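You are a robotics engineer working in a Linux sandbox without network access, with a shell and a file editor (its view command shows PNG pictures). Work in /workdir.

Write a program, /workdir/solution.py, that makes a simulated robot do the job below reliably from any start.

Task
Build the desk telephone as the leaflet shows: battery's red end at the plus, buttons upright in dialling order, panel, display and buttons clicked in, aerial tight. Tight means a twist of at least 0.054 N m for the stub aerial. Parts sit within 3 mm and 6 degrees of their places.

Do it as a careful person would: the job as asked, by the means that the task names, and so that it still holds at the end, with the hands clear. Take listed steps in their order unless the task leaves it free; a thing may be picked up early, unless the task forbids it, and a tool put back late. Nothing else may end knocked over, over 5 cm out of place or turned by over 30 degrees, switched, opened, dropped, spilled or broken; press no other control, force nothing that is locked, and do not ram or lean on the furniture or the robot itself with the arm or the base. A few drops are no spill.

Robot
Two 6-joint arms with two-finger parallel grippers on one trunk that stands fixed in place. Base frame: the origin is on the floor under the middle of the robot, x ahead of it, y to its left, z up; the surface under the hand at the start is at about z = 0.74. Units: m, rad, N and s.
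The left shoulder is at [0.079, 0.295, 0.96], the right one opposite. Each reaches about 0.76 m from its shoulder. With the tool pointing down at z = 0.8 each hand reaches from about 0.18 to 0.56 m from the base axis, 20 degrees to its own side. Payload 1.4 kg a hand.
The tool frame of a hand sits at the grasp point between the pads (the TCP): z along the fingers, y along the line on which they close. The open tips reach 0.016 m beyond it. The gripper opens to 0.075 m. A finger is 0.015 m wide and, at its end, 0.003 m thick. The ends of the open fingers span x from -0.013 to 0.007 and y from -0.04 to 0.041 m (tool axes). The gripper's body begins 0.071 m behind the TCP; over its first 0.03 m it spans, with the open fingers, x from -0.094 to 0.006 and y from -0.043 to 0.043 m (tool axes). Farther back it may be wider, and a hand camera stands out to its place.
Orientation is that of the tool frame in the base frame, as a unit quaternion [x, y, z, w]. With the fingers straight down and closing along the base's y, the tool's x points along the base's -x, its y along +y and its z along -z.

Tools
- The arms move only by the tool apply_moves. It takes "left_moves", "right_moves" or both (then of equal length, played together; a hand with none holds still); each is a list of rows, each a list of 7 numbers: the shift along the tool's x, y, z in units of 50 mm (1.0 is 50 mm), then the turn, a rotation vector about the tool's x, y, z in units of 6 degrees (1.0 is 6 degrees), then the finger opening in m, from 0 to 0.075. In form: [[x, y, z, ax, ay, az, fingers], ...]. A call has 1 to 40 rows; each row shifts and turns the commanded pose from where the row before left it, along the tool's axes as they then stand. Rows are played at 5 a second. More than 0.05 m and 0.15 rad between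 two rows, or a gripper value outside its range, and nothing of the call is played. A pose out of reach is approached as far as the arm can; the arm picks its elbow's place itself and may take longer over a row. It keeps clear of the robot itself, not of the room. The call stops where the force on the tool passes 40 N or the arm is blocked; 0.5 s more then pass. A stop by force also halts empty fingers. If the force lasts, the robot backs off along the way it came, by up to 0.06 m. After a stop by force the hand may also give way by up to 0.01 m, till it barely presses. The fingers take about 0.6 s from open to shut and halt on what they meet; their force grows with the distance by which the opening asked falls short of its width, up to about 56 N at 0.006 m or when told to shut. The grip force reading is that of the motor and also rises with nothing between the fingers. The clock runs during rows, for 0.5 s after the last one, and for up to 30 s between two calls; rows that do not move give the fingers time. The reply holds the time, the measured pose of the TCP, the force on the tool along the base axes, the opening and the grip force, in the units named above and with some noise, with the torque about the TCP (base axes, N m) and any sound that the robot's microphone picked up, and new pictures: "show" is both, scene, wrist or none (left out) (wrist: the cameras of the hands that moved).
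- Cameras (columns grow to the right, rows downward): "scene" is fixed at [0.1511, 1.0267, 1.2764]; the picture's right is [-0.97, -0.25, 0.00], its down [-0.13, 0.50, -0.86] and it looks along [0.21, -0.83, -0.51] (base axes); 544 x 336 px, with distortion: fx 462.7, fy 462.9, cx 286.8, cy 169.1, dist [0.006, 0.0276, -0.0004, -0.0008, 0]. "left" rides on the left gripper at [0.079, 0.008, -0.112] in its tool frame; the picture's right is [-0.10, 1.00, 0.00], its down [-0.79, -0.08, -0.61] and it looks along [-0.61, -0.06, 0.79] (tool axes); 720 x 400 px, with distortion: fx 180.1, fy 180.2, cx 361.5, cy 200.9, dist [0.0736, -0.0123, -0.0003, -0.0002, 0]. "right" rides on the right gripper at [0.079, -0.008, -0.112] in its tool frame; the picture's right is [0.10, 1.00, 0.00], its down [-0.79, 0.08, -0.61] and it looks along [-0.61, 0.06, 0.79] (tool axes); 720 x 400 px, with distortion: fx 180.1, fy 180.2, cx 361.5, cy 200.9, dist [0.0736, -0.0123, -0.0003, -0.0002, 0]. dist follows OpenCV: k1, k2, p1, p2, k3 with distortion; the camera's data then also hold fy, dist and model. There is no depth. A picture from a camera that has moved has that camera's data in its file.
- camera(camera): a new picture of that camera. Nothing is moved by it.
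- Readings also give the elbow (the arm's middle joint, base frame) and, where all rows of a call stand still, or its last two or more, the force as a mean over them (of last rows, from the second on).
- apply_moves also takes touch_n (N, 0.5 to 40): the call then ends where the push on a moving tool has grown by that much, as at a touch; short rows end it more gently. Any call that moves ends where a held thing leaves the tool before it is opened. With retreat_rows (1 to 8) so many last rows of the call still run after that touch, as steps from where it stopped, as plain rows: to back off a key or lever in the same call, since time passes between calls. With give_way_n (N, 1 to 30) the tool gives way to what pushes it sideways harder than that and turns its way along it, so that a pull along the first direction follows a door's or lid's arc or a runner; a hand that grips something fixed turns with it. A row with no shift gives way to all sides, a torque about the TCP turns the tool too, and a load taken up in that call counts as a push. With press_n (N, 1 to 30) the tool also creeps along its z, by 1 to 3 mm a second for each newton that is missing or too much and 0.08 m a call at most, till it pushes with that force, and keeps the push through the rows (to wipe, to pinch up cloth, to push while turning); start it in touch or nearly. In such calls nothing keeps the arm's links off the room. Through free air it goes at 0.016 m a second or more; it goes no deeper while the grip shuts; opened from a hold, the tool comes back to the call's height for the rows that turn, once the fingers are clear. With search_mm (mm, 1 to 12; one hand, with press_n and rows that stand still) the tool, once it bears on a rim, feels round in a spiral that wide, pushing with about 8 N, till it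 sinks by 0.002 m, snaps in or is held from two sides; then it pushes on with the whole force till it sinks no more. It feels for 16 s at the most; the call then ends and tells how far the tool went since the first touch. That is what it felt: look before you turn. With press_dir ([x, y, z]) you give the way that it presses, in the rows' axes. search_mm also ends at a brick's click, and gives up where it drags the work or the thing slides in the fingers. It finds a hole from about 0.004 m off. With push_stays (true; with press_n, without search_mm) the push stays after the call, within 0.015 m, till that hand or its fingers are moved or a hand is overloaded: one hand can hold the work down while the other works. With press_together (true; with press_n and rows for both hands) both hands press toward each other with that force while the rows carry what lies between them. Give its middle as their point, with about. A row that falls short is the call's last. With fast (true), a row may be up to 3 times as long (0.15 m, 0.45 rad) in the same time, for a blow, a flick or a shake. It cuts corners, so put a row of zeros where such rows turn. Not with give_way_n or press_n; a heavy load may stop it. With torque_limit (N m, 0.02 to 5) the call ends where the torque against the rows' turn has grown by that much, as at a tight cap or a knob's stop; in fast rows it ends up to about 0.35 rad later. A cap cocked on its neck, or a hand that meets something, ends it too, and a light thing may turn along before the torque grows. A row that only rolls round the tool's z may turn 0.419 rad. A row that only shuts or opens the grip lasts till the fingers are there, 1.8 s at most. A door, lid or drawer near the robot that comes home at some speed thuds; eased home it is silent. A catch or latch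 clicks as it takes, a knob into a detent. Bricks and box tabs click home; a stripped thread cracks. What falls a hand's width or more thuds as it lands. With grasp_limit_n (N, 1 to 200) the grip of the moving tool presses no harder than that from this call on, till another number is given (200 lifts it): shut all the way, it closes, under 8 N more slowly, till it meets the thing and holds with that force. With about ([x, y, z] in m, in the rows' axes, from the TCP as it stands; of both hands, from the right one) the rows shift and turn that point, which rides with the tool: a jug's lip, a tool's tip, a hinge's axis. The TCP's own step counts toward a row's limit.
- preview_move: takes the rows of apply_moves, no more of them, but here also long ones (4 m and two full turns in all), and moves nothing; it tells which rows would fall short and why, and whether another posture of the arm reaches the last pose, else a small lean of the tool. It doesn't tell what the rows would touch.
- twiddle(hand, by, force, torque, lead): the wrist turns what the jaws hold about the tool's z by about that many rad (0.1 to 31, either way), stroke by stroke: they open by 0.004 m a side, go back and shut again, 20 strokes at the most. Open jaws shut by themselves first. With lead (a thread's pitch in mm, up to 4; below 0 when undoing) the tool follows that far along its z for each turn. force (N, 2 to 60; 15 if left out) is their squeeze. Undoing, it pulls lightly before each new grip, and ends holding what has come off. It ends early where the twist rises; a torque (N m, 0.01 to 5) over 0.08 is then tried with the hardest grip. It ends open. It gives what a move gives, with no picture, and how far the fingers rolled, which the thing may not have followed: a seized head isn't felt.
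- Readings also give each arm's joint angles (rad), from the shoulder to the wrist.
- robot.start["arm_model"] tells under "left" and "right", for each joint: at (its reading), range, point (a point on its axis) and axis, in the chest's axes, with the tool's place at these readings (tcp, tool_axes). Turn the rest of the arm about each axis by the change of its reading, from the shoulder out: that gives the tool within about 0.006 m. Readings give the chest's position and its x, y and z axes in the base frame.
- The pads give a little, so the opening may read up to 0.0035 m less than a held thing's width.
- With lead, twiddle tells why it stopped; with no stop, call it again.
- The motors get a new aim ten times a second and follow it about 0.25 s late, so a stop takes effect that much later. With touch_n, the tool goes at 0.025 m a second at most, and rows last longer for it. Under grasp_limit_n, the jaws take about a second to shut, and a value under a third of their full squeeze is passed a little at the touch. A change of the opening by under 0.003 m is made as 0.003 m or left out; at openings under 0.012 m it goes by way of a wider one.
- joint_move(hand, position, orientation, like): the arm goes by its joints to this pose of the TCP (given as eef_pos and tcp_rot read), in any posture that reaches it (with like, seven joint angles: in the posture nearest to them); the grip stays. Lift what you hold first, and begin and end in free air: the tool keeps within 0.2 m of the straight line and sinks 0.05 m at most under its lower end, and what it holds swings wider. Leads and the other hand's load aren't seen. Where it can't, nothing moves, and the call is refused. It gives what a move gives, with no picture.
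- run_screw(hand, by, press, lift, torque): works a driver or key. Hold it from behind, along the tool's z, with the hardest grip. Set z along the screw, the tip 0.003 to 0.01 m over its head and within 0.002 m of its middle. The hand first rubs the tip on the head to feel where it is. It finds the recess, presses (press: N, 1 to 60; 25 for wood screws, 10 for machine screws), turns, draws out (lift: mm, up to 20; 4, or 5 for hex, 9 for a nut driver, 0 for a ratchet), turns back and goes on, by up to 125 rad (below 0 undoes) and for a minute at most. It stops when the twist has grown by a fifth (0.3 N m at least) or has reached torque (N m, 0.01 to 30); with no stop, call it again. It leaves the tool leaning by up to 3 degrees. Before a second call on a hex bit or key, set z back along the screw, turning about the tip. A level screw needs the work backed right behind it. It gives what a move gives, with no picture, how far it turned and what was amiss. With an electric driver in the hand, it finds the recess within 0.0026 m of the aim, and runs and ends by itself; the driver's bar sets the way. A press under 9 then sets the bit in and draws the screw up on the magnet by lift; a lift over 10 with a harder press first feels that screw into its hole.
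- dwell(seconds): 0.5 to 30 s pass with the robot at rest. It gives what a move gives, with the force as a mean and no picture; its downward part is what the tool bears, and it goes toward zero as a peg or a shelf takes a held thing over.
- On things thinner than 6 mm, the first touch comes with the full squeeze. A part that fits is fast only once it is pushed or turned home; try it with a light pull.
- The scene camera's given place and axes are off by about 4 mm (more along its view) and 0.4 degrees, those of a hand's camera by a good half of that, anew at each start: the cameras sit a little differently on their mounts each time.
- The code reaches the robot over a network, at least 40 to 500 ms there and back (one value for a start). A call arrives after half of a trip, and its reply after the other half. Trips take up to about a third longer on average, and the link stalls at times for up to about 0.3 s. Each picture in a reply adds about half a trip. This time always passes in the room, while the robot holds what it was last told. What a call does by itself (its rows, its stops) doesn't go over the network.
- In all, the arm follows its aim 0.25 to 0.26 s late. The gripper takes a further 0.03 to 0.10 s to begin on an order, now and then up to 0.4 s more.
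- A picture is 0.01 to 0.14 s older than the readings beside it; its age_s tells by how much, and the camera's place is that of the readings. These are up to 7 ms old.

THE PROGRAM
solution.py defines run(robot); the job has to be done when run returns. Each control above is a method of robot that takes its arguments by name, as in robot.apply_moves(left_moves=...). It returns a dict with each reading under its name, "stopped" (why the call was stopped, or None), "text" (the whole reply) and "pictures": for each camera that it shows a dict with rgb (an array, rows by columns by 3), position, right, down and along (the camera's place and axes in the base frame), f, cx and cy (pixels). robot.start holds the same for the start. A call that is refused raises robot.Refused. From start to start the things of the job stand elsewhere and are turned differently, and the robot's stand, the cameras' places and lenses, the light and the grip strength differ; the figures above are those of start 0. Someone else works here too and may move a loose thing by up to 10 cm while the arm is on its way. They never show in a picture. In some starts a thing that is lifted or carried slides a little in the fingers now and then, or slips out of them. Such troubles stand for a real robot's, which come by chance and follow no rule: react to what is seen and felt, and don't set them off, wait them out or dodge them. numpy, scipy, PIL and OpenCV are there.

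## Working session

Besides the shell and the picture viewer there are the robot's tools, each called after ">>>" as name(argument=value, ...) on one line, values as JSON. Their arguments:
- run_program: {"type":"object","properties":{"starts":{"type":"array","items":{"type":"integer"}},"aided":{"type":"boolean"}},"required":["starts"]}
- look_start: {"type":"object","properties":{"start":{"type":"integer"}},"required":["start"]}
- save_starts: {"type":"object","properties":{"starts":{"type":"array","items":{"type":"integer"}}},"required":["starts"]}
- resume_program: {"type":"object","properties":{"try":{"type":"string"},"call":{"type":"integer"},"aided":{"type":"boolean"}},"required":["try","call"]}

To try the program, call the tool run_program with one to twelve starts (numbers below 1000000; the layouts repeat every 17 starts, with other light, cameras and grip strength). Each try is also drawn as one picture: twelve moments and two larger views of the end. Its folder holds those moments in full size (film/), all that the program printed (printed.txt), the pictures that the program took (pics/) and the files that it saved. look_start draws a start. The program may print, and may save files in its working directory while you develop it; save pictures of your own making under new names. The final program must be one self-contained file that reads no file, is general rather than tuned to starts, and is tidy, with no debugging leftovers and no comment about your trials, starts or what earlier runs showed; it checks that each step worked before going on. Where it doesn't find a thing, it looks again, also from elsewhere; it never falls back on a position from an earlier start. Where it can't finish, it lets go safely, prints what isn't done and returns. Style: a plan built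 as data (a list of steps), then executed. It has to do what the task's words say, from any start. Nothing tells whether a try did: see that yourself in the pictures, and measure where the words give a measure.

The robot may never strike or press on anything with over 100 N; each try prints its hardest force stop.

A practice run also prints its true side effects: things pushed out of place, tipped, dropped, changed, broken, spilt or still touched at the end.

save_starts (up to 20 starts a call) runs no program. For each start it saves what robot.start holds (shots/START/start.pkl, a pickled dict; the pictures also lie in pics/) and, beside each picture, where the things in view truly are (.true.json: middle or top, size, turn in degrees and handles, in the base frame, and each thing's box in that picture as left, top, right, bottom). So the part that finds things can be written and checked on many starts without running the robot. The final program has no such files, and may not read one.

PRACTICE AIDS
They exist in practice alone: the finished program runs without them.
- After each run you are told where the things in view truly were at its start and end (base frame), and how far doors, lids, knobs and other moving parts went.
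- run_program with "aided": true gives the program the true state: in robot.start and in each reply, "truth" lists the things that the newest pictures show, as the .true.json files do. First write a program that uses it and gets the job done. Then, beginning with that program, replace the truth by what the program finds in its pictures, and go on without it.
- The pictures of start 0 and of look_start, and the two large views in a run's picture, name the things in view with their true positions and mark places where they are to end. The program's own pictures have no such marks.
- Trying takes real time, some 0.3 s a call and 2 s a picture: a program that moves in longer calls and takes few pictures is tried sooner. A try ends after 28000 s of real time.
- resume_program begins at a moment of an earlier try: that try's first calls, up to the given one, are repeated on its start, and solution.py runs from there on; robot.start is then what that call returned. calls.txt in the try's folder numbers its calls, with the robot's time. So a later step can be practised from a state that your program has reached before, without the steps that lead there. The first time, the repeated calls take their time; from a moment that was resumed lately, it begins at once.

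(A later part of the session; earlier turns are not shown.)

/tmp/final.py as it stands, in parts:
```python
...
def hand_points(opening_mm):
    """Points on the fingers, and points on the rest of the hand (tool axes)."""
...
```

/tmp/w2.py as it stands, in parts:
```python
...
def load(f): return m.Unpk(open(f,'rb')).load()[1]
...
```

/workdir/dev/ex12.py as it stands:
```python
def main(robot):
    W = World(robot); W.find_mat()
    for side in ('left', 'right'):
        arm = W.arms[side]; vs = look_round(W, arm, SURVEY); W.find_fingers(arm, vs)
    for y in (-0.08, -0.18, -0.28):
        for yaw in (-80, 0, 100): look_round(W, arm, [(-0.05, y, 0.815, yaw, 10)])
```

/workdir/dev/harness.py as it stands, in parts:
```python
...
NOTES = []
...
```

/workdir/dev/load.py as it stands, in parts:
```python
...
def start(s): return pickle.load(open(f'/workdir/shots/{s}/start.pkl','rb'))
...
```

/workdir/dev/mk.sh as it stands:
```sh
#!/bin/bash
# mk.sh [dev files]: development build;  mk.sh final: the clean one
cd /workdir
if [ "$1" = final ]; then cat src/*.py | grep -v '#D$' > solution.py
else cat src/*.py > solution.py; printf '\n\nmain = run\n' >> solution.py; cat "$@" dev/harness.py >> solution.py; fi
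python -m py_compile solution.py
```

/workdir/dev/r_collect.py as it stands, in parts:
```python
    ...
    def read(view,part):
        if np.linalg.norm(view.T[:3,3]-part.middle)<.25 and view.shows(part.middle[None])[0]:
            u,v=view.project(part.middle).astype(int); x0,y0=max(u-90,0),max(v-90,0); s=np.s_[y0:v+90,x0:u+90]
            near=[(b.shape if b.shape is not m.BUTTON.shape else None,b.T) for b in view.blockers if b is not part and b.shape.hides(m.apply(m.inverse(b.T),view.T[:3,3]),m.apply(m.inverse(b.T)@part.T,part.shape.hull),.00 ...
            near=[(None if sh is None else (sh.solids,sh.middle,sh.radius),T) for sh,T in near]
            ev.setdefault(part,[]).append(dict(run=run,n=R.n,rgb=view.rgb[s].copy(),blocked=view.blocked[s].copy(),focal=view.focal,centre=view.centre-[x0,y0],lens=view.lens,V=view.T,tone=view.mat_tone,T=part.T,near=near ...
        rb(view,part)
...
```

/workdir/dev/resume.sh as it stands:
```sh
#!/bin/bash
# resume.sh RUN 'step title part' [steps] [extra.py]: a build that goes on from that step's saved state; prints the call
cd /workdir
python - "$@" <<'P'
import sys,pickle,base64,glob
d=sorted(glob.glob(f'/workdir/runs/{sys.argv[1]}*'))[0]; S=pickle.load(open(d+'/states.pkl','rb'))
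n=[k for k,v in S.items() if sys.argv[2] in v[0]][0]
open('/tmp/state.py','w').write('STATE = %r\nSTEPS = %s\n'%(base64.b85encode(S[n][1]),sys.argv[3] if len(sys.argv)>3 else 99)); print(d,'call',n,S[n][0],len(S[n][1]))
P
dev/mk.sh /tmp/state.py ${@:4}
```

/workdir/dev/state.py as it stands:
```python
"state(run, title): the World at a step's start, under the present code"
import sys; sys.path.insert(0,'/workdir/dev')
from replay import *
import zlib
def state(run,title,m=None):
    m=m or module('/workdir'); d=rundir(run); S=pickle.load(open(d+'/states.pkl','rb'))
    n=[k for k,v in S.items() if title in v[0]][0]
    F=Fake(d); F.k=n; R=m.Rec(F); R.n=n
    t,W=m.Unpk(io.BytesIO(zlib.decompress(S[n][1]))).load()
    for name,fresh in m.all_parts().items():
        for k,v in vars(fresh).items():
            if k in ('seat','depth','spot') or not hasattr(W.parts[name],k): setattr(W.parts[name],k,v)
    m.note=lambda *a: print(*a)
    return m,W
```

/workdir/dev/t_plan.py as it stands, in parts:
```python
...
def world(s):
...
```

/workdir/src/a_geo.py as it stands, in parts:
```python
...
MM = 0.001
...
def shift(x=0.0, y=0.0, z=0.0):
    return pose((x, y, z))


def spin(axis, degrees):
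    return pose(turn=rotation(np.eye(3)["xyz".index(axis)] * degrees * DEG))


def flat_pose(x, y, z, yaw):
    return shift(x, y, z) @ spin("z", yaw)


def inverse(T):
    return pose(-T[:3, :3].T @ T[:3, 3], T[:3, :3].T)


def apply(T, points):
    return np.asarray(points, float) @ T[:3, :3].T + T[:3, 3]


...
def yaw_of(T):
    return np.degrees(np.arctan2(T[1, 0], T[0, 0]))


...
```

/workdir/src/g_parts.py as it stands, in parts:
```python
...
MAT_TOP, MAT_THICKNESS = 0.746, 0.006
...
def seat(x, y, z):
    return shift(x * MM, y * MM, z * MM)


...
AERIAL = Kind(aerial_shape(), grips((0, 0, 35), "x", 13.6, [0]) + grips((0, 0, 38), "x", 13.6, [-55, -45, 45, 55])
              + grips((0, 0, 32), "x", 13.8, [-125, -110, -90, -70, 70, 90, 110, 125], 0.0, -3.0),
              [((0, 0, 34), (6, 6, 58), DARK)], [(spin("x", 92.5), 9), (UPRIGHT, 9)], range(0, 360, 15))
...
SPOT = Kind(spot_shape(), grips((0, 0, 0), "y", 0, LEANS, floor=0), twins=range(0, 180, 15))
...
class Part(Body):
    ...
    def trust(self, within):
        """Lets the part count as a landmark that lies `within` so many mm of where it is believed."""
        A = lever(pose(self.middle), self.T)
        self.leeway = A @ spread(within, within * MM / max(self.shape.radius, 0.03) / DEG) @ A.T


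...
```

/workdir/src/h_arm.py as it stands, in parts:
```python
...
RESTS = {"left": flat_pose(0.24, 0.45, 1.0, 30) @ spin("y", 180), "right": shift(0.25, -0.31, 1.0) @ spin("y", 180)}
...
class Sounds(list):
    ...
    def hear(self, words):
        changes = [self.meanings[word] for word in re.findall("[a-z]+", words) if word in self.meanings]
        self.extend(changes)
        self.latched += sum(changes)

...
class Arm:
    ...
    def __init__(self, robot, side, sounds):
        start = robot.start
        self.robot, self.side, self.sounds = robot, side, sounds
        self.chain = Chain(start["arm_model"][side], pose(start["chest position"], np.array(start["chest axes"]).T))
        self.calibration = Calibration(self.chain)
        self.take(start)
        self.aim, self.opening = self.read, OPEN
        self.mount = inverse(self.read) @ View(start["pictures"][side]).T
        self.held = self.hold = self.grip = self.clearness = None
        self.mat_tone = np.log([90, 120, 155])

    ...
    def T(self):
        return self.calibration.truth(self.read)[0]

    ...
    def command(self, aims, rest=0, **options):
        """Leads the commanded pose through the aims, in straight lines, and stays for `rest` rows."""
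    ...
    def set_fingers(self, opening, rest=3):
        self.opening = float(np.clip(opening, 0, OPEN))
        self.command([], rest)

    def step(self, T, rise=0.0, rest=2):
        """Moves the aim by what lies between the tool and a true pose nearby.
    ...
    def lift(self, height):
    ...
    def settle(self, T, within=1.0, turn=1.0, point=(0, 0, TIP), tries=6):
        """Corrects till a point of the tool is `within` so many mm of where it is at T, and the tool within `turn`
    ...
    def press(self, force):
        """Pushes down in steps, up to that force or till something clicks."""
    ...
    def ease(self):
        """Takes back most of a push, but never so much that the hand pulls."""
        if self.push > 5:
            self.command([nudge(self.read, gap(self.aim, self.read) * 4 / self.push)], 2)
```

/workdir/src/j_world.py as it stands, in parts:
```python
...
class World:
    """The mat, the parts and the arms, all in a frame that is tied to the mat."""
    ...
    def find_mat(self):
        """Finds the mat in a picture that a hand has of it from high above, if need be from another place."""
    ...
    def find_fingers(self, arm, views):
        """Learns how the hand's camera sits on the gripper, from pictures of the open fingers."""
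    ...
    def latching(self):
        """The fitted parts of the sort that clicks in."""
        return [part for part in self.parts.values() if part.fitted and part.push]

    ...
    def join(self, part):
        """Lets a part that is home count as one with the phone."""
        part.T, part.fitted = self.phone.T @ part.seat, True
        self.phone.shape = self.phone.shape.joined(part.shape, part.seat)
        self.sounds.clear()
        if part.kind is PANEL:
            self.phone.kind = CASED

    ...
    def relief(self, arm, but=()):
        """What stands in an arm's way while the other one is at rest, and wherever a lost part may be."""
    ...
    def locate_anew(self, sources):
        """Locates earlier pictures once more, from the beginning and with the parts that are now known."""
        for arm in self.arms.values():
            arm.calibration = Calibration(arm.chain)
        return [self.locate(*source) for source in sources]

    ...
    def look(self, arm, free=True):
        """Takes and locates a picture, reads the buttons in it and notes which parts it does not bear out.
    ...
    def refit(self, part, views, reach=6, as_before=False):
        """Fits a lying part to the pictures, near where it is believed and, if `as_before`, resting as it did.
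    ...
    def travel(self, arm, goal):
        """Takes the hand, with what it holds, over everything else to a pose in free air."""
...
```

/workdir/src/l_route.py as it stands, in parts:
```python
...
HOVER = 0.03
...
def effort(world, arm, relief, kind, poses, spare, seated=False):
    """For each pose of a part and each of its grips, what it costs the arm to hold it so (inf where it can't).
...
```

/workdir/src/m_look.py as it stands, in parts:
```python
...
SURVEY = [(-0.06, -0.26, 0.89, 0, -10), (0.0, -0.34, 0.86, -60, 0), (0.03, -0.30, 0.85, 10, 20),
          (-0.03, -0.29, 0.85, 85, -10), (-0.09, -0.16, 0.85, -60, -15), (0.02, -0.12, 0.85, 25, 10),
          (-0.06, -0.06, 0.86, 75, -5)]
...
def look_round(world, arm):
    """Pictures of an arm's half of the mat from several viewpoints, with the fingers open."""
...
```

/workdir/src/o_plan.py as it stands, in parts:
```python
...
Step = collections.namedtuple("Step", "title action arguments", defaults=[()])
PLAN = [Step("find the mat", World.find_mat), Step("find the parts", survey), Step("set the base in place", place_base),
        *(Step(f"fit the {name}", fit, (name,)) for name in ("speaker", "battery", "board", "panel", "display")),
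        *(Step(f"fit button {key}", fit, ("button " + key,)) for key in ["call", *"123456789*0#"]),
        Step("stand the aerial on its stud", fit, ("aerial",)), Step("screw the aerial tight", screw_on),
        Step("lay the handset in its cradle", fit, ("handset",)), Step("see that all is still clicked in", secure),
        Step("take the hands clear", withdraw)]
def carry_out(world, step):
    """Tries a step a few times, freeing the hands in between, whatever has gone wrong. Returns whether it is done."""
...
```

```bash
cd /workdir; export OMP_NUM_THREADS=1 OPENBLAS_NUM_THREADS=1; grep -n "def base_shape" -A22 src/g_parts.py; grep -n "def travel" -A40 src/j_world.py; grep "STEP\|strokes" runs/054_start153/notes.txt | tail -6
```

```text
20:def base_shape():
21-    shape = Shape()
22-    shape.loop(rectangle(0, 0, 190, 180), 24, (0, 1), (1, 0))
23-    shape.loop(rectangle(0, 0, 190, 180), 0, (1, 0), (1, 0), weight=0.1)
24-    for x, y in rectangle(0, 0, 190, 180):
25-        shape.edge((x, y, 0), (x, y, 24), (x, 0, 0), (0, y, 0))
26-    shape.loop(rectangle(29, 0, 125.5, 173.5), 24, (0, 1), (-1, 0))
27-    shape.loop(rectangle(29, 0, 125.5, 173.5), 5, (0, 1), (-1, 0), HOLLOW, 0.5)
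28-    shape.ring(29, 0, 125.5, 173.5, 3.2, 0, 24)
29-    shape.box(-95, 95, -90, 90, 0, 5, edges=False)
30-    shape.box(-95, -34, -90, 90, 0, 16, edges=False)
31-    shape.box(-95, -34, -33.8, 33.8, 0, 24, edges=False)
32-    for y in (-59, 59):
33-        shape.pocket(-66, y, 45.4, 45.4, 24, 2.5)
34-        shape.loop(rectangle(-66, y, 45.4, 45.4), 16, (0, 1), (-1, 0), HOLLOW, 0.5)
35-        shape.ring(-66, y, 45.4, 45.4, 3, 0, 21.5)
36-        shape.ring(-66, y, 50.4, 50.4, 3.7, 0, 24)
37-    shape.mark(rectangle(2, -42, 52, 38), 9)
38-    shape.loop(rectangle(2, -42, 47, 33), 7.9, (-1, 1), (-1, 1))
39-    shape.mark(rectangle(58, -42, 44, 44), 9)
40-    shape.mark(circle(58, -42, 19.4, 32), 9)
41-    for x, y in itertools.product((-13, 71), (23, 65)):
42-        shape.lathe(x, y, [(4, 5), (4, 9)], foot=0)
235:    def travel(self, arm, goal):
236-        """Takes the hand, with what it holds, over everything else to a pose in free air."""
237-        arm.mend_aim()
238-        relief, start, routes = self.relief(arm), arm.T, []
239-        outward = unit((start[:3, 3] + goal[:3, 3] - 2 * arm.chain.points[0]) * [1, 1, 0])
240-        load = apply(arm.hold, arm.held.shape.points[::4]) if arm.held else None
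241-        lowest = min(start[2, 3], goal[2, 3])
242-        detours = itertools.product((0, 0.03, -0.05, 0.08), (0, 0.015, 0.03, 0.05, 0.08, 0.12, 0.17))
243-        for inward, rise in sorted(detours, key=lambda detour: abs(detour[0]) + detour[1]):
244-            tops = [shift(*-inward * outward[:2], max(0, lowest + rise - T[2, 3])) @ T for T in (start, goal)]
245-            corners = np.array([start, *map(arm.within_reach, tops), goal])
246-            q, room = arm.calibration.postures(corners)
247-            if room[1:3].min() < -0.02 or room[3] < -0.1 or inward > 0 and corners[1:3, 0, 3].min() < 0.24:
248-                continue
249-            legs = [np.linspace(a, b, 2 + int(abs(b - a).max() / 0.04)) for a, b in zip(q, q[1:])]
250-            tools = arm.calibration.model(legs[1], False)
251-            free = relief.clearance(arm, tools, legs[1], max(arm.opening, arm.width), False).min()
252-            if arm.held:
253-                free = min(free, relief.over("coarse", tools, load).min())
254-            routes.append((max(free, -0.2), legs))
255-            if free > 0.012:
256-                break
257-        if not routes:
258-            raise Trouble(f"the {arm.side} arm can't get there")
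259-        aims = []
260-        for leg in max(routes, key=lambda route: route[0])[1]:
261-            if abs(leg[-1] - leg[0]).max() > 0.003:
262-                aims += spaced(arm.chain.forward(leg)) + [arm.chain.forward(leg[-1])]
263-        arm.command(aims + [arm.calibration.reading(goal)])
264-
265-
266-def spaced(poses):
267-    """Some of a close sequence of poses, the last among them, about a row apart."""
268-    lengths = np.cumsum([0] + [max(np.linalg.norm(step[:3]) / 0.04, np.linalg.norm(step[3:]) / 0.12)
269-                               for step in map(gap, poses[1:], poses)])
270-    marks = np.linspace(0, lengths[-1], 2 + int(lengths[-1]))[1:]
271-    index = np.clip(np.searchsorted(lengths, marks), 1, len(poses) - 1)
272-    return [nudge(poses[k], gap(poses[k], poses[k - 1]) * (mark - lengths[k]) / (lengths[k] - lengths[k - 1]))
273-            for mark, k in zip(marks, index)]
#686 STEP fit button #
#707 STEP stand the aerial on its stud
#759 STEP screw the aerial tight
#759   strokes left 105 0.6672583916600991
#876 STEP lay the handset in its cradle
#899 STEP take the hands clear
```

```bash
cd /workdir; export OMP_NUM_THREADS=1 OPENBLAS_NUM_THREADS=1; cat > dev/x_pop.py <<'E'

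POP_AT = globals().get('POP_AT', (3,))
_stroke, STROKES = stroke, [0]
def prepare(world): world.sounds.clear(); world.sounds.latched = len(world.latching())
def stroke(world, arm, tools, lag):
    result = _stroke(world, arm, tools, lag); STROKES[0] += 1
    if STROKES[0] in POP_AT:
        try: yank(world, arm, tools[len(tools) // 2])
        except Trouble as e: print('yank failed', e); raise
    return result
def yank(world, arm, middle):
    other, phone = world.other(arm), world.phone
    arm.lift(0.07); world.travel(arm, RESTS[arm.side])
    poses = phone.T @ seat(-72, -15, 24) @ SPOT.twins
    costs = effort(world, other, world.relief(other), SPOT, poses, 0.0, True)
    tools = poses[:, None] @ SPOT.tools
    axis = apply(phone.T, np.array([79, 74, 0]) * MM)[:2]
    far = np.array([[np.linalg.norm(apply(t, hand_points(0)[1])[:, :2] - axis, axis=1).min() for t in row] for row in tools])
    k = np.unravel_index((costs * 0.05 - far).argmin(), costs.shape); touch = tools[k]
    print('hold', other.side, costs[k], far[k])
    other.opening = 0.0
    world.travel(other, shift(z=HOVER) @ touch); world.look(other)
    other.step(shift(z=0.004) @ touch); other.press(18)
    arm.opening = AERIAL.widths[0] + 0.03
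    world.travel(arm, shift(z=0.07) @ phone.T @ middle); world.look(arm)
    arm.step(shift(z=0.06) @ phone.T @ middle); arm.step(phone.T @ middle); arm.settle(phone.T @ middle, 2, 2)
    arm.set_fingers(0, 4); start = arm.aim
    for k in range(1, 16):
        arm.command([shift(z=0.002 * k) @ start], 2)
        if world.sounds.popped: break
    print('pulled', k, arm.push, world.sounds)
    arm.command([start], 2); arm.set_fingers(AERIAL.widths[0] + 0.018); arm.lift(0.07); world.travel(arm, RESTS[arm.side])
    other.ease(); other.lift(0.04); world.travel(other, RESTS[other.side])
    print('after', world.sounds, world.sounds.latched)
    world.travel(arm, shift(z=0.07) @ phone.T @ middle); world.look(arm)
    arm.step(shift(z=0.06) @ phone.T @ middle); arm.step(phone.T @ middle)
E
dev/resume.sh 054_start153 'screw the aerial' 99 dev/x_pop.py
```

```text
/workdir/runs/054_start153 call 759 screw the aerial tight 233886
```

>>> resume_program(try="054_start153", call=759)

```text
start 153: the program ran to its end; ended at 1575 s after 89 calls; force stops 1, the hardest at 100 N; side effects: dp panel is still touched; picture: runs/079_start153/film.png
truly, at the start (base frame, m): telephone base middle [0.381, 0.135, 0.758], turned -94.0 degrees; phone cell pack middle [0.211, 0.363, 0.752], turned -109.0 degrees; round loudspeaker middle [0.425, 0.558, 0.753], turned -55.0 degrees; main circuit board middle [0.498, -0.075, 0.759], turned -90.0 degrees; cordless handset middle [0.365, 0.448, 0.764], turned -90.0 degrees; keypad panel middle [0.365, 0.33, 0.758], turned -90.0 degrees; display unit middle [0.509, -0.261, 0.755], turned -55.0 degrees; number one button middle [0.273, -0.199, 0.753], turned -132.0 degrees; number two button middle [0.344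, -0.098, 0.753], turned 53.0 degrees; number three button middle [0.231, -0.085, 0.753], turned -68.0 degrees; number four button middle [0.364, -0.175, 0.753], turned 78.0 degrees; number five button middle [0.31, -0.082, 0.754], turned -97.0 degrees; number six button middle [0.414, -0.03, 0.754], turned -82.0 degrees; call button middle [0.324, 0.002, 0.753], turned 57.0 degrees; number seven button middle [0.38, -0.123, 0.753], turned 91.0 degrees; number eight button middle [0.232, 0.058, 0.753], turned 148.0 degrees
truly, at the end (base frame, m): telephone base middle [0.382, 0.135, 0.758], turned -94.0 degrees; cordless handset middle [0.365, 0.448, 0.764], turned -90.0 degrees; keypad panel middle [0.379, 0.106, 0.778], turned -94.0 degrees; display unit middle [0.44, 0.116, 0.789], turned -94.0 degrees; number one button middle [0.397, 0.155, 0.781], turned -95.0 degrees; number two button middle [0.395, 0.123, 0.781], turned -95.0 degrees; number three button middle [0.392, 0.091, 0.781], turned -94.0 degrees; number four button middle [0.37, 0.157, 0.781], turned -95.0 degrees; number five button middle [0.368, 0.125, 0.781], turned -95.0 degrees; number six button middle [0.365, 0.093, 0.781], turned -95.0 degrees; call button middle [0.39, 0.059, 0.781], turned -95.0 degrees; number seven button middle [0.343, 0.159, 0.781], turned -94.0 degrees; number eight button middle [0.341, 0.127, 0.781], turned -94.0 degrees; number nine button middle [0.338, 0.095, 0.781], turned -95.0 degrees; star button middle [0.316, 0.161, 0.781], turned -95.0 degrees; number zero button middle [0.314, 0.129, 0.781], turned -95.0 degrees
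arm was held up: stopped in row 3 (right hand): the force on the tool passed its limit at 100 N (the readings are from after the stop) (forearm on the other arm); the commanded pose is now the measured one
Trouble on the way to screw the aerial tight: the left arm was held up: stopped in row 3 (right hand): the force on the tool passed its limit at 100 N (the readings are from after the stop) (forearm on the other arm); the commanded pose is now the measured one.
Trouble on the way to screw the aerial tight: the right arm was held up: out of reach.
Trouble on the way to screw the aerial tight: the right arm was held up: out of reach.
Trouble on the way to screw the aerial tight: the right arm was held up: out of reach.
Trouble on the way to screw the aerial tight: the right arm was held up: out of reach.
Trouble on the way to screw the aerial tight: the right arm was held up: out of reach.
Trouble on the way to screw the aerial tight: the right arm was held up: out of reach.
Trouble on the way to screw the aerial tight: the right arm was held up: out of reach.
Trouble on the way to screw the aerial tight: the right arm was held up: out of reach.
Trouble on the way to screw the aerial tight: the right arm was held up: out of reach.
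Trouble on the way to screw the aerial tight: the right arm was held up: out of reach.
Trouble on the way to screw the aerial tight: the right arm was held up: out of reach.
Trouble on the way to take the hands clear: the right arm was held up: out of reach.
Trouble on the way to take the hands clear: the right arm was held up: out of reach.
Trouble on the way to take the hands clear: the right arm was held up: out of reach.
Trouble on the way to take the hands clear: the right arm was held up: out of reach.
Trouble on the way to take the hands clear: the right arm was held up: out of reach.
Trouble on the way to take the hands clear: the right arm was held up: out of reach.
Trouble on the way to take the hands clear: the right arm was held up: out of reach.
Trouble on the way to take the hands clear: the right arm was held up: out of reach.
Trouble on the way to take the hands clear: the right arm was held up: out of reach.
Trouble on the way to take the hands clear: the right arm was held up: out of reach.
Trouble on the way to take the hands clear: the right arm was held up: out of reach.
Trouble on the way to take the hands clear: the right arm was held up: out of reach.
Not done: screw the aerial tight
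calls 89 cpu 4 MB 197
```

```bash
cd /workdir; export OMP_NUM_THREADS=1 OPENBLAS_NUM_THREADS=1; python - <<'E'
s=open('dev/x_pop.py').read()
s=s.replace('''    other, phone = world.other(arm), world.phone
    arm.lift(0.07); world.travel(arm, RESTS[arm.side])
''','''    phone, turner, mine = world.phone, arm, middle
    arm.lift(0.07); world.travel(arm, RESTS[arm.side])
    arm = world.arms['right' if phone.T[1, 0] < 0 else 'left']; other = world.other(arm)
    seats = phone.T @ world.parts['aerial'].seat @ AERIAL.twins
    c = effort(world, arm, world.relief(arm), AERIAL, seats, 0.03, True)[:, 0]
    ts = seats @ AERIAL.tools[0]
    middle = inverse(phone.T) @ ts[(c + abs(ts[:, :3, 0] @ phone.T[:3, 0])).argmin()]
''')
s=s.replace('''    print('after', world.sounds, world.sounds.latched)
''','''    print('after', world.sounds, world.sounds.latched)
    arm, middle = turner, mine; arm.opening = AERIAL.widths[0] + 0.03
''')
open('dev/x_pop.py','w').write(s)
E
dev/resume.sh 054_start153 'screw the aerial' 99 dev/x_pop.py
```

```text
/workdir/runs/054_start153 call 759 screw the aerial tight 233886
```

>>> resume_program(try="054_start153", call=759)

```text
start 153: the program ran to its end; ended at 3495 s after 715 calls; force stops 0; side effects: none; picture: runs/080_start153/film.png
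truly, at the start (base frame, m): telephone base middle [0.381, 0.135, 0.758], turned -94.0 degrees; phone cell pack middle [0.211, 0.363, 0.752], turned -109.0 degrees; round loudspeaker middle [0.425, 0.558, 0.753], turned -55.0 degrees; main circuit board middle [0.498, -0.075, 0.759], turned -90.0 degrees; cordless handset middle [0.365, 0.448, 0.764], turned -90.0 degrees; keypad panel middle [0.365, 0.33, 0.758], turned -90.0 degrees; display unit middle [0.509, -0.261, 0.755], turned -55.0 degrees; number one button middle [0.273, -0.199, 0.753], turned -132.0 degrees; number two button middle [0.344, -0.098, 0.753], turned 53.0 degrees; number three button middle [0.231, -0.085, 0.753], turned -68.0 degrees; number four button middle [0.364, -0.175, 0.753], turned 78.0 degrees; number five button middle [0.31, -0.082, 0.754], turned -97.0 degrees; number six button middle [0.414, -0.03, 0.754], turned -82.0 degrees; call button middle [0.324, 0.002, 0.753], turned 57.0 degrees; number seven button middle [0.38, -0.123, 0.753], turned 91.0 degrees; number eight button middle [0.232, 0.058, 0.753], turned 148.0 degrees
truly, at the end (base frame, m): telephone base middle [0.374, 0.128, 0.758], turned -99.0 degrees; round loudspeaker middle [0.324, 0.078, 0.758], turned -144.0 degrees; main circuit board middle [0.413, 0.093, 0.76], turned -98.0 degrees; cordless handset middle [0.365, 0.448, 0.764], turned -90.0 degrees; keypad panel middle [0.38, 0.106, 0.782], turned -97.0 degrees; display unit middle [0.441, 0.113, 0.793], turned -96.0 degrees; number one button middle [0.4, 0.154, 0.786], turned -97.0 degrees; number two button middle [0.396, 0.123, 0.786], turned -97.0 degrees; number three button middle [0.393, 0.091, 0.786], turned -96.0 degrees; number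 four button middle [0.373, 0.157, 0.786], turned -97.0 degrees; number five button middle [0.369, 0.126, 0.786], turned -97.0 degrees; number six button middle [0.366, 0.094, 0.786], turned -97.0 degrees; call button middle [0.389, 0.059, 0.786], turned -97.0 degrees; number seven button middle [0.346, 0.161, 0.786], turned -97.0 degrees; number eight button middle [0.343, 0.129, 0.786], turned -97.0 degrees; number nine button middle [0.339, 0.097, 0.786], turned -97.0 degrees
hold left 0.36850281793241996 0.13290699947007148
pulled 13 -3.87 [-1]
after [-1] 14
Trouble on the way to screw the aerial tight: a part has come loose.
Looking for the base.
Trouble on the way to screw the aerial tight: can't find the base.
Looking for the base.
Trouble on the way to screw the aerial tight: can't find the base.
Looking for the base.
Trouble on the way to screw the aerial tight: can't find the base.
Looking for the base.
Trouble on the way to screw the aerial tight: can't find the base.
Looking for the base.
Trouble on the way to screw the aerial tight: can't find the base.
Looking for the base.
Trouble on the way to screw the aerial tight: can't find the base.
Looking for the base.
Trouble on the way to screw the aerial tight: can't find the base.
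Looking for the base.
Trouble on the way to screw the aerial tight: can't find the base.
Looking for the base.
Trouble on the way to screw the aerial tight: can't find the base.
Looking for the base.
Trouble on the way to screw the aerial tight: can't find the base.
Looking for the base.
Trouble on the way to screw the aerial tight: can't find the base.
Not done: screw the aerial tight
calls 715 cpu 436 MB 480
```

>>> save_starts(starts=[181])

```text
shots/181: start.pkl, pics/000_scene.true.json, pics/000_right.true.json, pics/000_left.true.json
```

```bash
cd /workdir; grep -n "def survey" -A36 src/m_look.py; sed -n 112,160p src/j_world.py
```

```text
194:def survey(world):
195-    """Finds every part on the mat, and learns how the arms and their cameras truly sit."""
196-    views = []
197-    for arm in world.arms.values():
198-        views += look_round(world, arm)
199-        world.find_fingers(arm, views[-len(SURVEY):])
200-    find_missing(world, [Finder(world, views)])
201-    for part in world.lying():
202-        part.trust(5)
203-    sources, views = [view.source for view in views], None
204-    views = world.locate_anew(sources)
205-    for part in world.parts.values():
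206-        part.lose(None)
207-    search(world, views)
208-    if world.missing():
209-        raise Trouble("can't find the " + ", the ".join(part.name for part in world.missing()))
210-    board = world.parts["board"]
211-    if abs(wrap(yaw_of(board.T) + 90)) > 90:
212-        board.T = board.T @ spin("z", 180)
213-    world.fixtures = [Body(rails_shape(), board.T)] if board.raised else []
214-    for view in views:
215-        view.blockers = world.lying()
216-        for part in view.blockers:
217-            if part.kind is BUTTON:
218-                read_button(view, part)
        expected = view.T = tool @ arm.mount
        A = lever(tool, view.T)
        view.blocked = gripper_mask(view, tool, arm.width)
        view.blockers = self.lying() + ([Body(arm.held.shape, tool @ arm.hold)] if arm.held else [])
        view.doubt = 4 * A @ doubt @ A.T + spread(2, 0.3)
        if np.trace(doubt[3:, 3:]) > (0.5 * DEG) ** 2:
            view.T = nudge(view.T, overlap(view, self.mat, view.doubt / 2))
        adjust([view], [self.mat], (4, 3, 2), blueness, {view: expected})
        adjust([view], [self.mat], (2, 1.5, 1, 1), believed={view: expected})
        view.mat_tone = arm.mat_tone = self.mat_tone(view, arm.mat_tone)
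        phone = self.sight_parts(view, expected)
        fitted = view.T
        if learn:
            information = np.linalg.inv(view.sure) - np.linalg.inv(view.doubt)
            unbiased = nudge(view.T, np.linalg.solve(information + np.linalg.inv(spread(100, 20)),
                                                     np.linalg.solve(view.doubt, gap(view.T, expected))))
            arm.calibration.learn(read, unbiased @ inverse(arm.mount), A.T @ information @ A)
            view.T = arm.calibration.truth(read)[0] @ arm.mount
        if phone:
            self.phone.T, self.phone.leeway = view.T @ inverse(fitted) @ phone.T, phone.sure
        view.doubt = None
        return view

    def locate_anew(self, sources):
        """Locates earlier pictures once more, from the beginning and with the parts that are now known."""
        for arm in self.arms.values():
            arm.calibration = Calibration(arm.chain)
        return [self.locate(*source) for source in sources]

    def mat_tone(self, view, before):
        """The colour that the mat has in a picture, or the one that it had `before` if little of it shows."""
        points = apply(self.mat.T, grid(np.arange(-0.16, 0.17, 0.01), np.arange(-0.42, 0.43, 0.01), [0]))
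        points = points[view.shows(points)]
        points = points[np.argsort(np.linalg.norm(points - view.T[:3, 3], axis=1))[:1200]][None]
        if points.shape[1] < 20:
            return before
        blue = view.sample(points, view.blue)[0]
        return np.median(view.sample(points, view.tones)[0, blue >= 0.6 * np.percentile(blue, 90)], axis=0)

    def sight_parts(self, view, expected):
        """Fits a picture to the mat and the parts nearby at once, and notes in `view.support` how well it bears out
        those that it shows. Returns the phone as seen, or None if that doesn't show."""
        marks = {part: Body(part.shape, part.T, part.leeway) for part in self.lying()
                 if np.linalg.norm(part.middle - view.T[:3, 3]) < 0.27 + part.shape.radius
                 and (part is not self.phone or angle_between(view.T[:3, 3] - part.middle, UP) < 78)}
        trial, phone = copy.copy(view), marks.get(self.phone)
        trial.blockers = [marks.get(body, body) for body in view.blockers]
        if phone:
            planar = np.diag([1.0, 1, 0, 0, 0, 1])
```

```bash
cd /workdir; export OMP_NUM_THREADS=1 OPENBLAS_NUM_THREADS=1; python - <<'E'
import pickle,json,numpy as np
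s=pickle.load(open('shots/181/start.pkl','rb'))
model=json.loads(json.dumps(s['arm_model'],default=lambda a:np.asarray(a).tolist()))
open('/tmp/x181.py','w').write('MODEL = %r\n'%model+'''
def main(robot):
    r = robot.apply_moves(right_moves=[[0]*6+[0.05]]*4 + [[0,0,-0.9,0,0,0,0.05]]*2 + [[0]*6+[0.075]]*3, left_moves=[[0]*6+[0.075]]*9, show="wrist")
    robot.start = {**r, "arm_model": MODEL}
    world = World(robot)
    world.arms["right"].command([shift(0.2656, -0.0661, 1.0086) @ spin("y", 180)], 3)
    world.arms["left"].command([shift(0.3281, 0.2231, 1.0) @ spin("y", 180)], 3)
    world.find_mat()
    phone, handset = world.phone, world.parts["handset"]
    phone.T = flat_pose(0.386, 0.025, MAT_TOP, -119)
    for part in world.parts.values():
        if part not in (phone, handset): world.join(part)
    phone.T = None
    views = []
    for arm in world.arms.values():
        views += look_round(world, arm)
        world.find_fingers(arm, views[-len(SURVEY):])
    phone.T = flat_pose(0.386, 0.025, MAT_TOP, -119); phone.trust(12)
    handset.T = flat_pose(0.509, 0.404, MAT_TOP, 8); handset.trust(12)
    views = world.locate_anew([v.source for v in views])
    print("fit", world.refit(phone, views), world.refit(handset, views), phone.T[:3, 3], yaw_of(phone.T))
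    phone.misses = handset.misses = 0
    world.sounds.latched = 15; world.sounds.hear("pop"); world.parts["aerial"].screwed = 14.0
    for step in PLAN[[s.title for s in PLAN].index("screw the aerial tight"):]:
        n = 0
        def attempt(world, *a, step=step):
            nonlocal n; n += 1
            if n > 3: raise SystemExit
            return step.action(world, *a)
        try: carry_out(world, Step(step.title, attempt, step.arguments))
        except SystemExit: return print("gave up")
        print("done", step.title, world.sounds.latched)
    print("\\n".join(l for l in NOTES if "pressed" in l or "stroke" in l))
''')
E
dev/mk.sh /tmp/x181.py
```

```text
(no output)
```

>>> resume_program(try="059_start181", call=788)

```text
start 181: the program ran to its end; ended at 1789 s after 127 calls; force stops 0; side effects: none; picture: runs/082_start181/film.png
truly, at the start (base frame, m): telephone base middle [0.415, 0.03, 0.758], turned -90.0 degrees; phone cell pack middle [0.382, 0.407, 0.752], turned -17.0 degrees; round loudspeaker middle [0.275, 0.406, 0.753], turned -179.0 degrees; main circuit board middle [0.548, -0.175, 0.759], turned -90.0 degrees; cordless handset middle [0.509, 0.404, 0.764], turned 8.0 degrees; keypad panel middle [0.373, 0.236, 0.758], turned -93.0 degrees; display unit middle [0.519, -0.308, 0.755], turned -144.0 degrees; number one button middle [0.308, -0.286, 0.754], turned -94.0 degrees; number two button middle [0.432, -0.178, 0.753], turned -5.0 degrees; number three button middle [0.29, -0.184, 0.753], turned 8.0 degrees; number four button middle [0.412, -0.286, 0.754], turned -89.0 degrees; number five button middle [0.36, -0.182, 0.754], turned -97.0 degrees; number six button middle [0.49, -0.157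, 0.753], turned -173.0 degrees; call button middle [0.354, -0.105, 0.753], turned -111.0 degrees; number seven button middle [0.396, -0.213, 0.753], turned 159.0 degrees; number eight button middle [0.262, -0.103, 0.753], turned 153.0 degrees
truly, at the end (base frame, m): telephone base middle [0.387, 0.023, 0.758], turned -118.0 degrees; cordless handset middle [0.417, 0.082, 0.78], turned -118.0 degrees; keypad panel middle [0.373, -0.002, 0.778], turned -118.0 degrees; display unit middle [0.432, -0.018, 0.789], turned -118.0 degrees; number one button middle [0.409, 0.035, 0.782], turned -119.0 degrees; number two button middle [0.394, 0.007, 0.781], turned -118.0 degrees; number three button middle [0.379, -0.021, 0.782], turned -118.0 degrees; number four button middle [0.385, 0.048, 0.781], turned -118.0 degrees; number five button middle [0.37, 0.02, 0.781], turned -118.0 degrees; number six button middle [0.353, -0.008, 0.783], turned -118.0 degrees; call button middle [0.364, -0.049, 0.781], turned -118.0 degrees; number seven button middle [0.361, 0.061, 0.781], turned -118.0 degrees; number eight button middle [0.346, 0.032, 0.781], turned -119.0 degrees; number nine button middle [0.331, 0.004, 0.781], turned -118.0 degrees; star button middle [0.337, 0.073, 0.781], turned -118.0 degrees; number zero button middle [0.322, 0.045, 0.781], turned -118.0 degrees
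fit 0.6438664565601492 0.769352848036295 [0.39 0.03 0.75] -118.78023088327595
done screw the aerial tight 15
done lay the handset in its cradle 15
done see that all is still clicked in 15
done take the hands clear 15
#43    pressed panel left 28 17.34 [1] 15
#44   strokes right 105 0.47371803322038986
#59    stroke 1.64 15.6 0.012 0.05 0.05 [2.5, 1.5, 3.4] None []
#70    stroke 1.65 17.3 0.012 0.04 0.04 [4.1, 1.2, 2.5] None []
#75    stroke 0.62 17.9 0.012 0.04 -0.08 [-2.5, 0.0, 0.0] stopped in row 16  []
#86    stroke 0.02 17.9 0.012 0.03 -0.11 [1.4, 1.6, 0.7] stopped in row 3 ( []
#91    stroke 0.03 18.0 0.012 0.03 -0.11 [0.8, 0.5, 0.2] stopped in row 3 ( []
#96    stroke 0.03 18.0 0.012 0.06 -0.11 [0.9, 1.1, 0.1] stopped in row 3 ( []
calls 127 cpu 18 MB 418
```

```bash
cd /workdir; dev/mk.sh final; mkdir -p old/v083; cp src/*.py old/v083/; md5sum solution.py; awk 'length>120' solution.py | wc -l; grep -n "#D\|note(" solution.py | head; python -m pyflakes solution.py 2>/dev/null; diff old/final_27c80f.py solution.py
```

```text
10b4159ea18a1d8fdb564f83a8c11dcd  solution.py
0
1016c1016,1025
<     """The words for what has been heard since a part was last taken up."""
---
>     """Each latch that has been heard to take (1) or to give (-1) since a part was last taken up, and how many parts are
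>     `latched` in all."""
> 
>     meanings = {"snap": 1, "click": 1, "pop": -1}
>     latched = 0
> 
>     def hear(self, words):
>         changes = [self.meanings[word] for word in re.findall("[a-z]+", words) if word in self.meanings]
>         self.extend(changes)
>         self.latched += sum(changes)
1020c1029,1033
<         return self.count("snap") + self.count("click") > self.count("pop")
---
>         return sum(self) > 0
> 
>     @property
>     def popped(self):
>         return -1 in self
1047c1060
<         self.sounds += re.findall("[a-z]+", reply.get("heard") or "")
---
>         self.sounds.hear(reply.get("heard") or "")
1343a1357,1360
>     def latching(self):
>         """The fitted parts of the sort that clicks in."""
>         return [part for part in self.parts.values() if part.fitted and part.push]
> 
2546,2548c2563,2570
< def click_in(world, part):
<     """Presses on a part in its seat with the shut fingertips till it clicks."""
<     arms, poses = list(world.arms.values()), world.phone.T @ part.seat @ part.spot @ SPOT.twins
---
> def press_on(world, part):
>     """Presses on a part in its seat with the shut fingertips, but no longer than till something clicks.
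> 
>     Once buttons stand in the middle of the panel, it is pressed by way of one of them.
>     """
>     latched, button = world.sounds.latched, world.parts["button 2"]
>     touched = button if part.kind is PANEL and button.fitted else part
>     arms, poses = list(world.arms.values()), world.phone.T @ touched.seat @ touched.spot @ SPOT.twins
2564a2587,2594
>         if world.sounds.latched > latched:
>             return
> 
> 
> def click_in(world, part):
>     """Presses on a part till it clicks, and on the fitted ones too if one of them may have come loose instead."""
>     for suspect in [part] + world.latching() * world.sounds.popped:
>         press_on(world, suspect)
2570a2601,2613
> def secure(world):
>     """Presses on one fitted part after another till as many have clicked again as were heard to come loose."""
>     parts = world.latching()
>     world.sounds.clear()
>     for part in parts:
>         if world.sounds.latched < len(parts):
>             account(world)
>             press_on(world, part)
>             world.sounds.clear()
>     if world.sounds.latched < len(parts):
>         raise Trouble("a part that has come loose does not click in again")
> 
> 
2617a2661,2662
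>     if world.sounds.popped:
>         secure(world)
2630a2676,2678
>         if world.sounds.popped and not world.daring:
>             arm.lift(rise[2, 3])
>             raise Trouble("a part has come loose")
2715c2763
<     if not world.sounds.clicked:
---
>     if not (world.parts[name].push and world.sounds.clicked):
2734c2782,2783
<         Step("lay the handset in its cradle", fit, ("handset",)), Step("take the hands clear", withdraw)]
---
>         Step("lay the handset in its cradle", fit, ("handset",)), Step("see that all is still clicked in", secure),
>         Step("take the hands clear", withdraw)]
```

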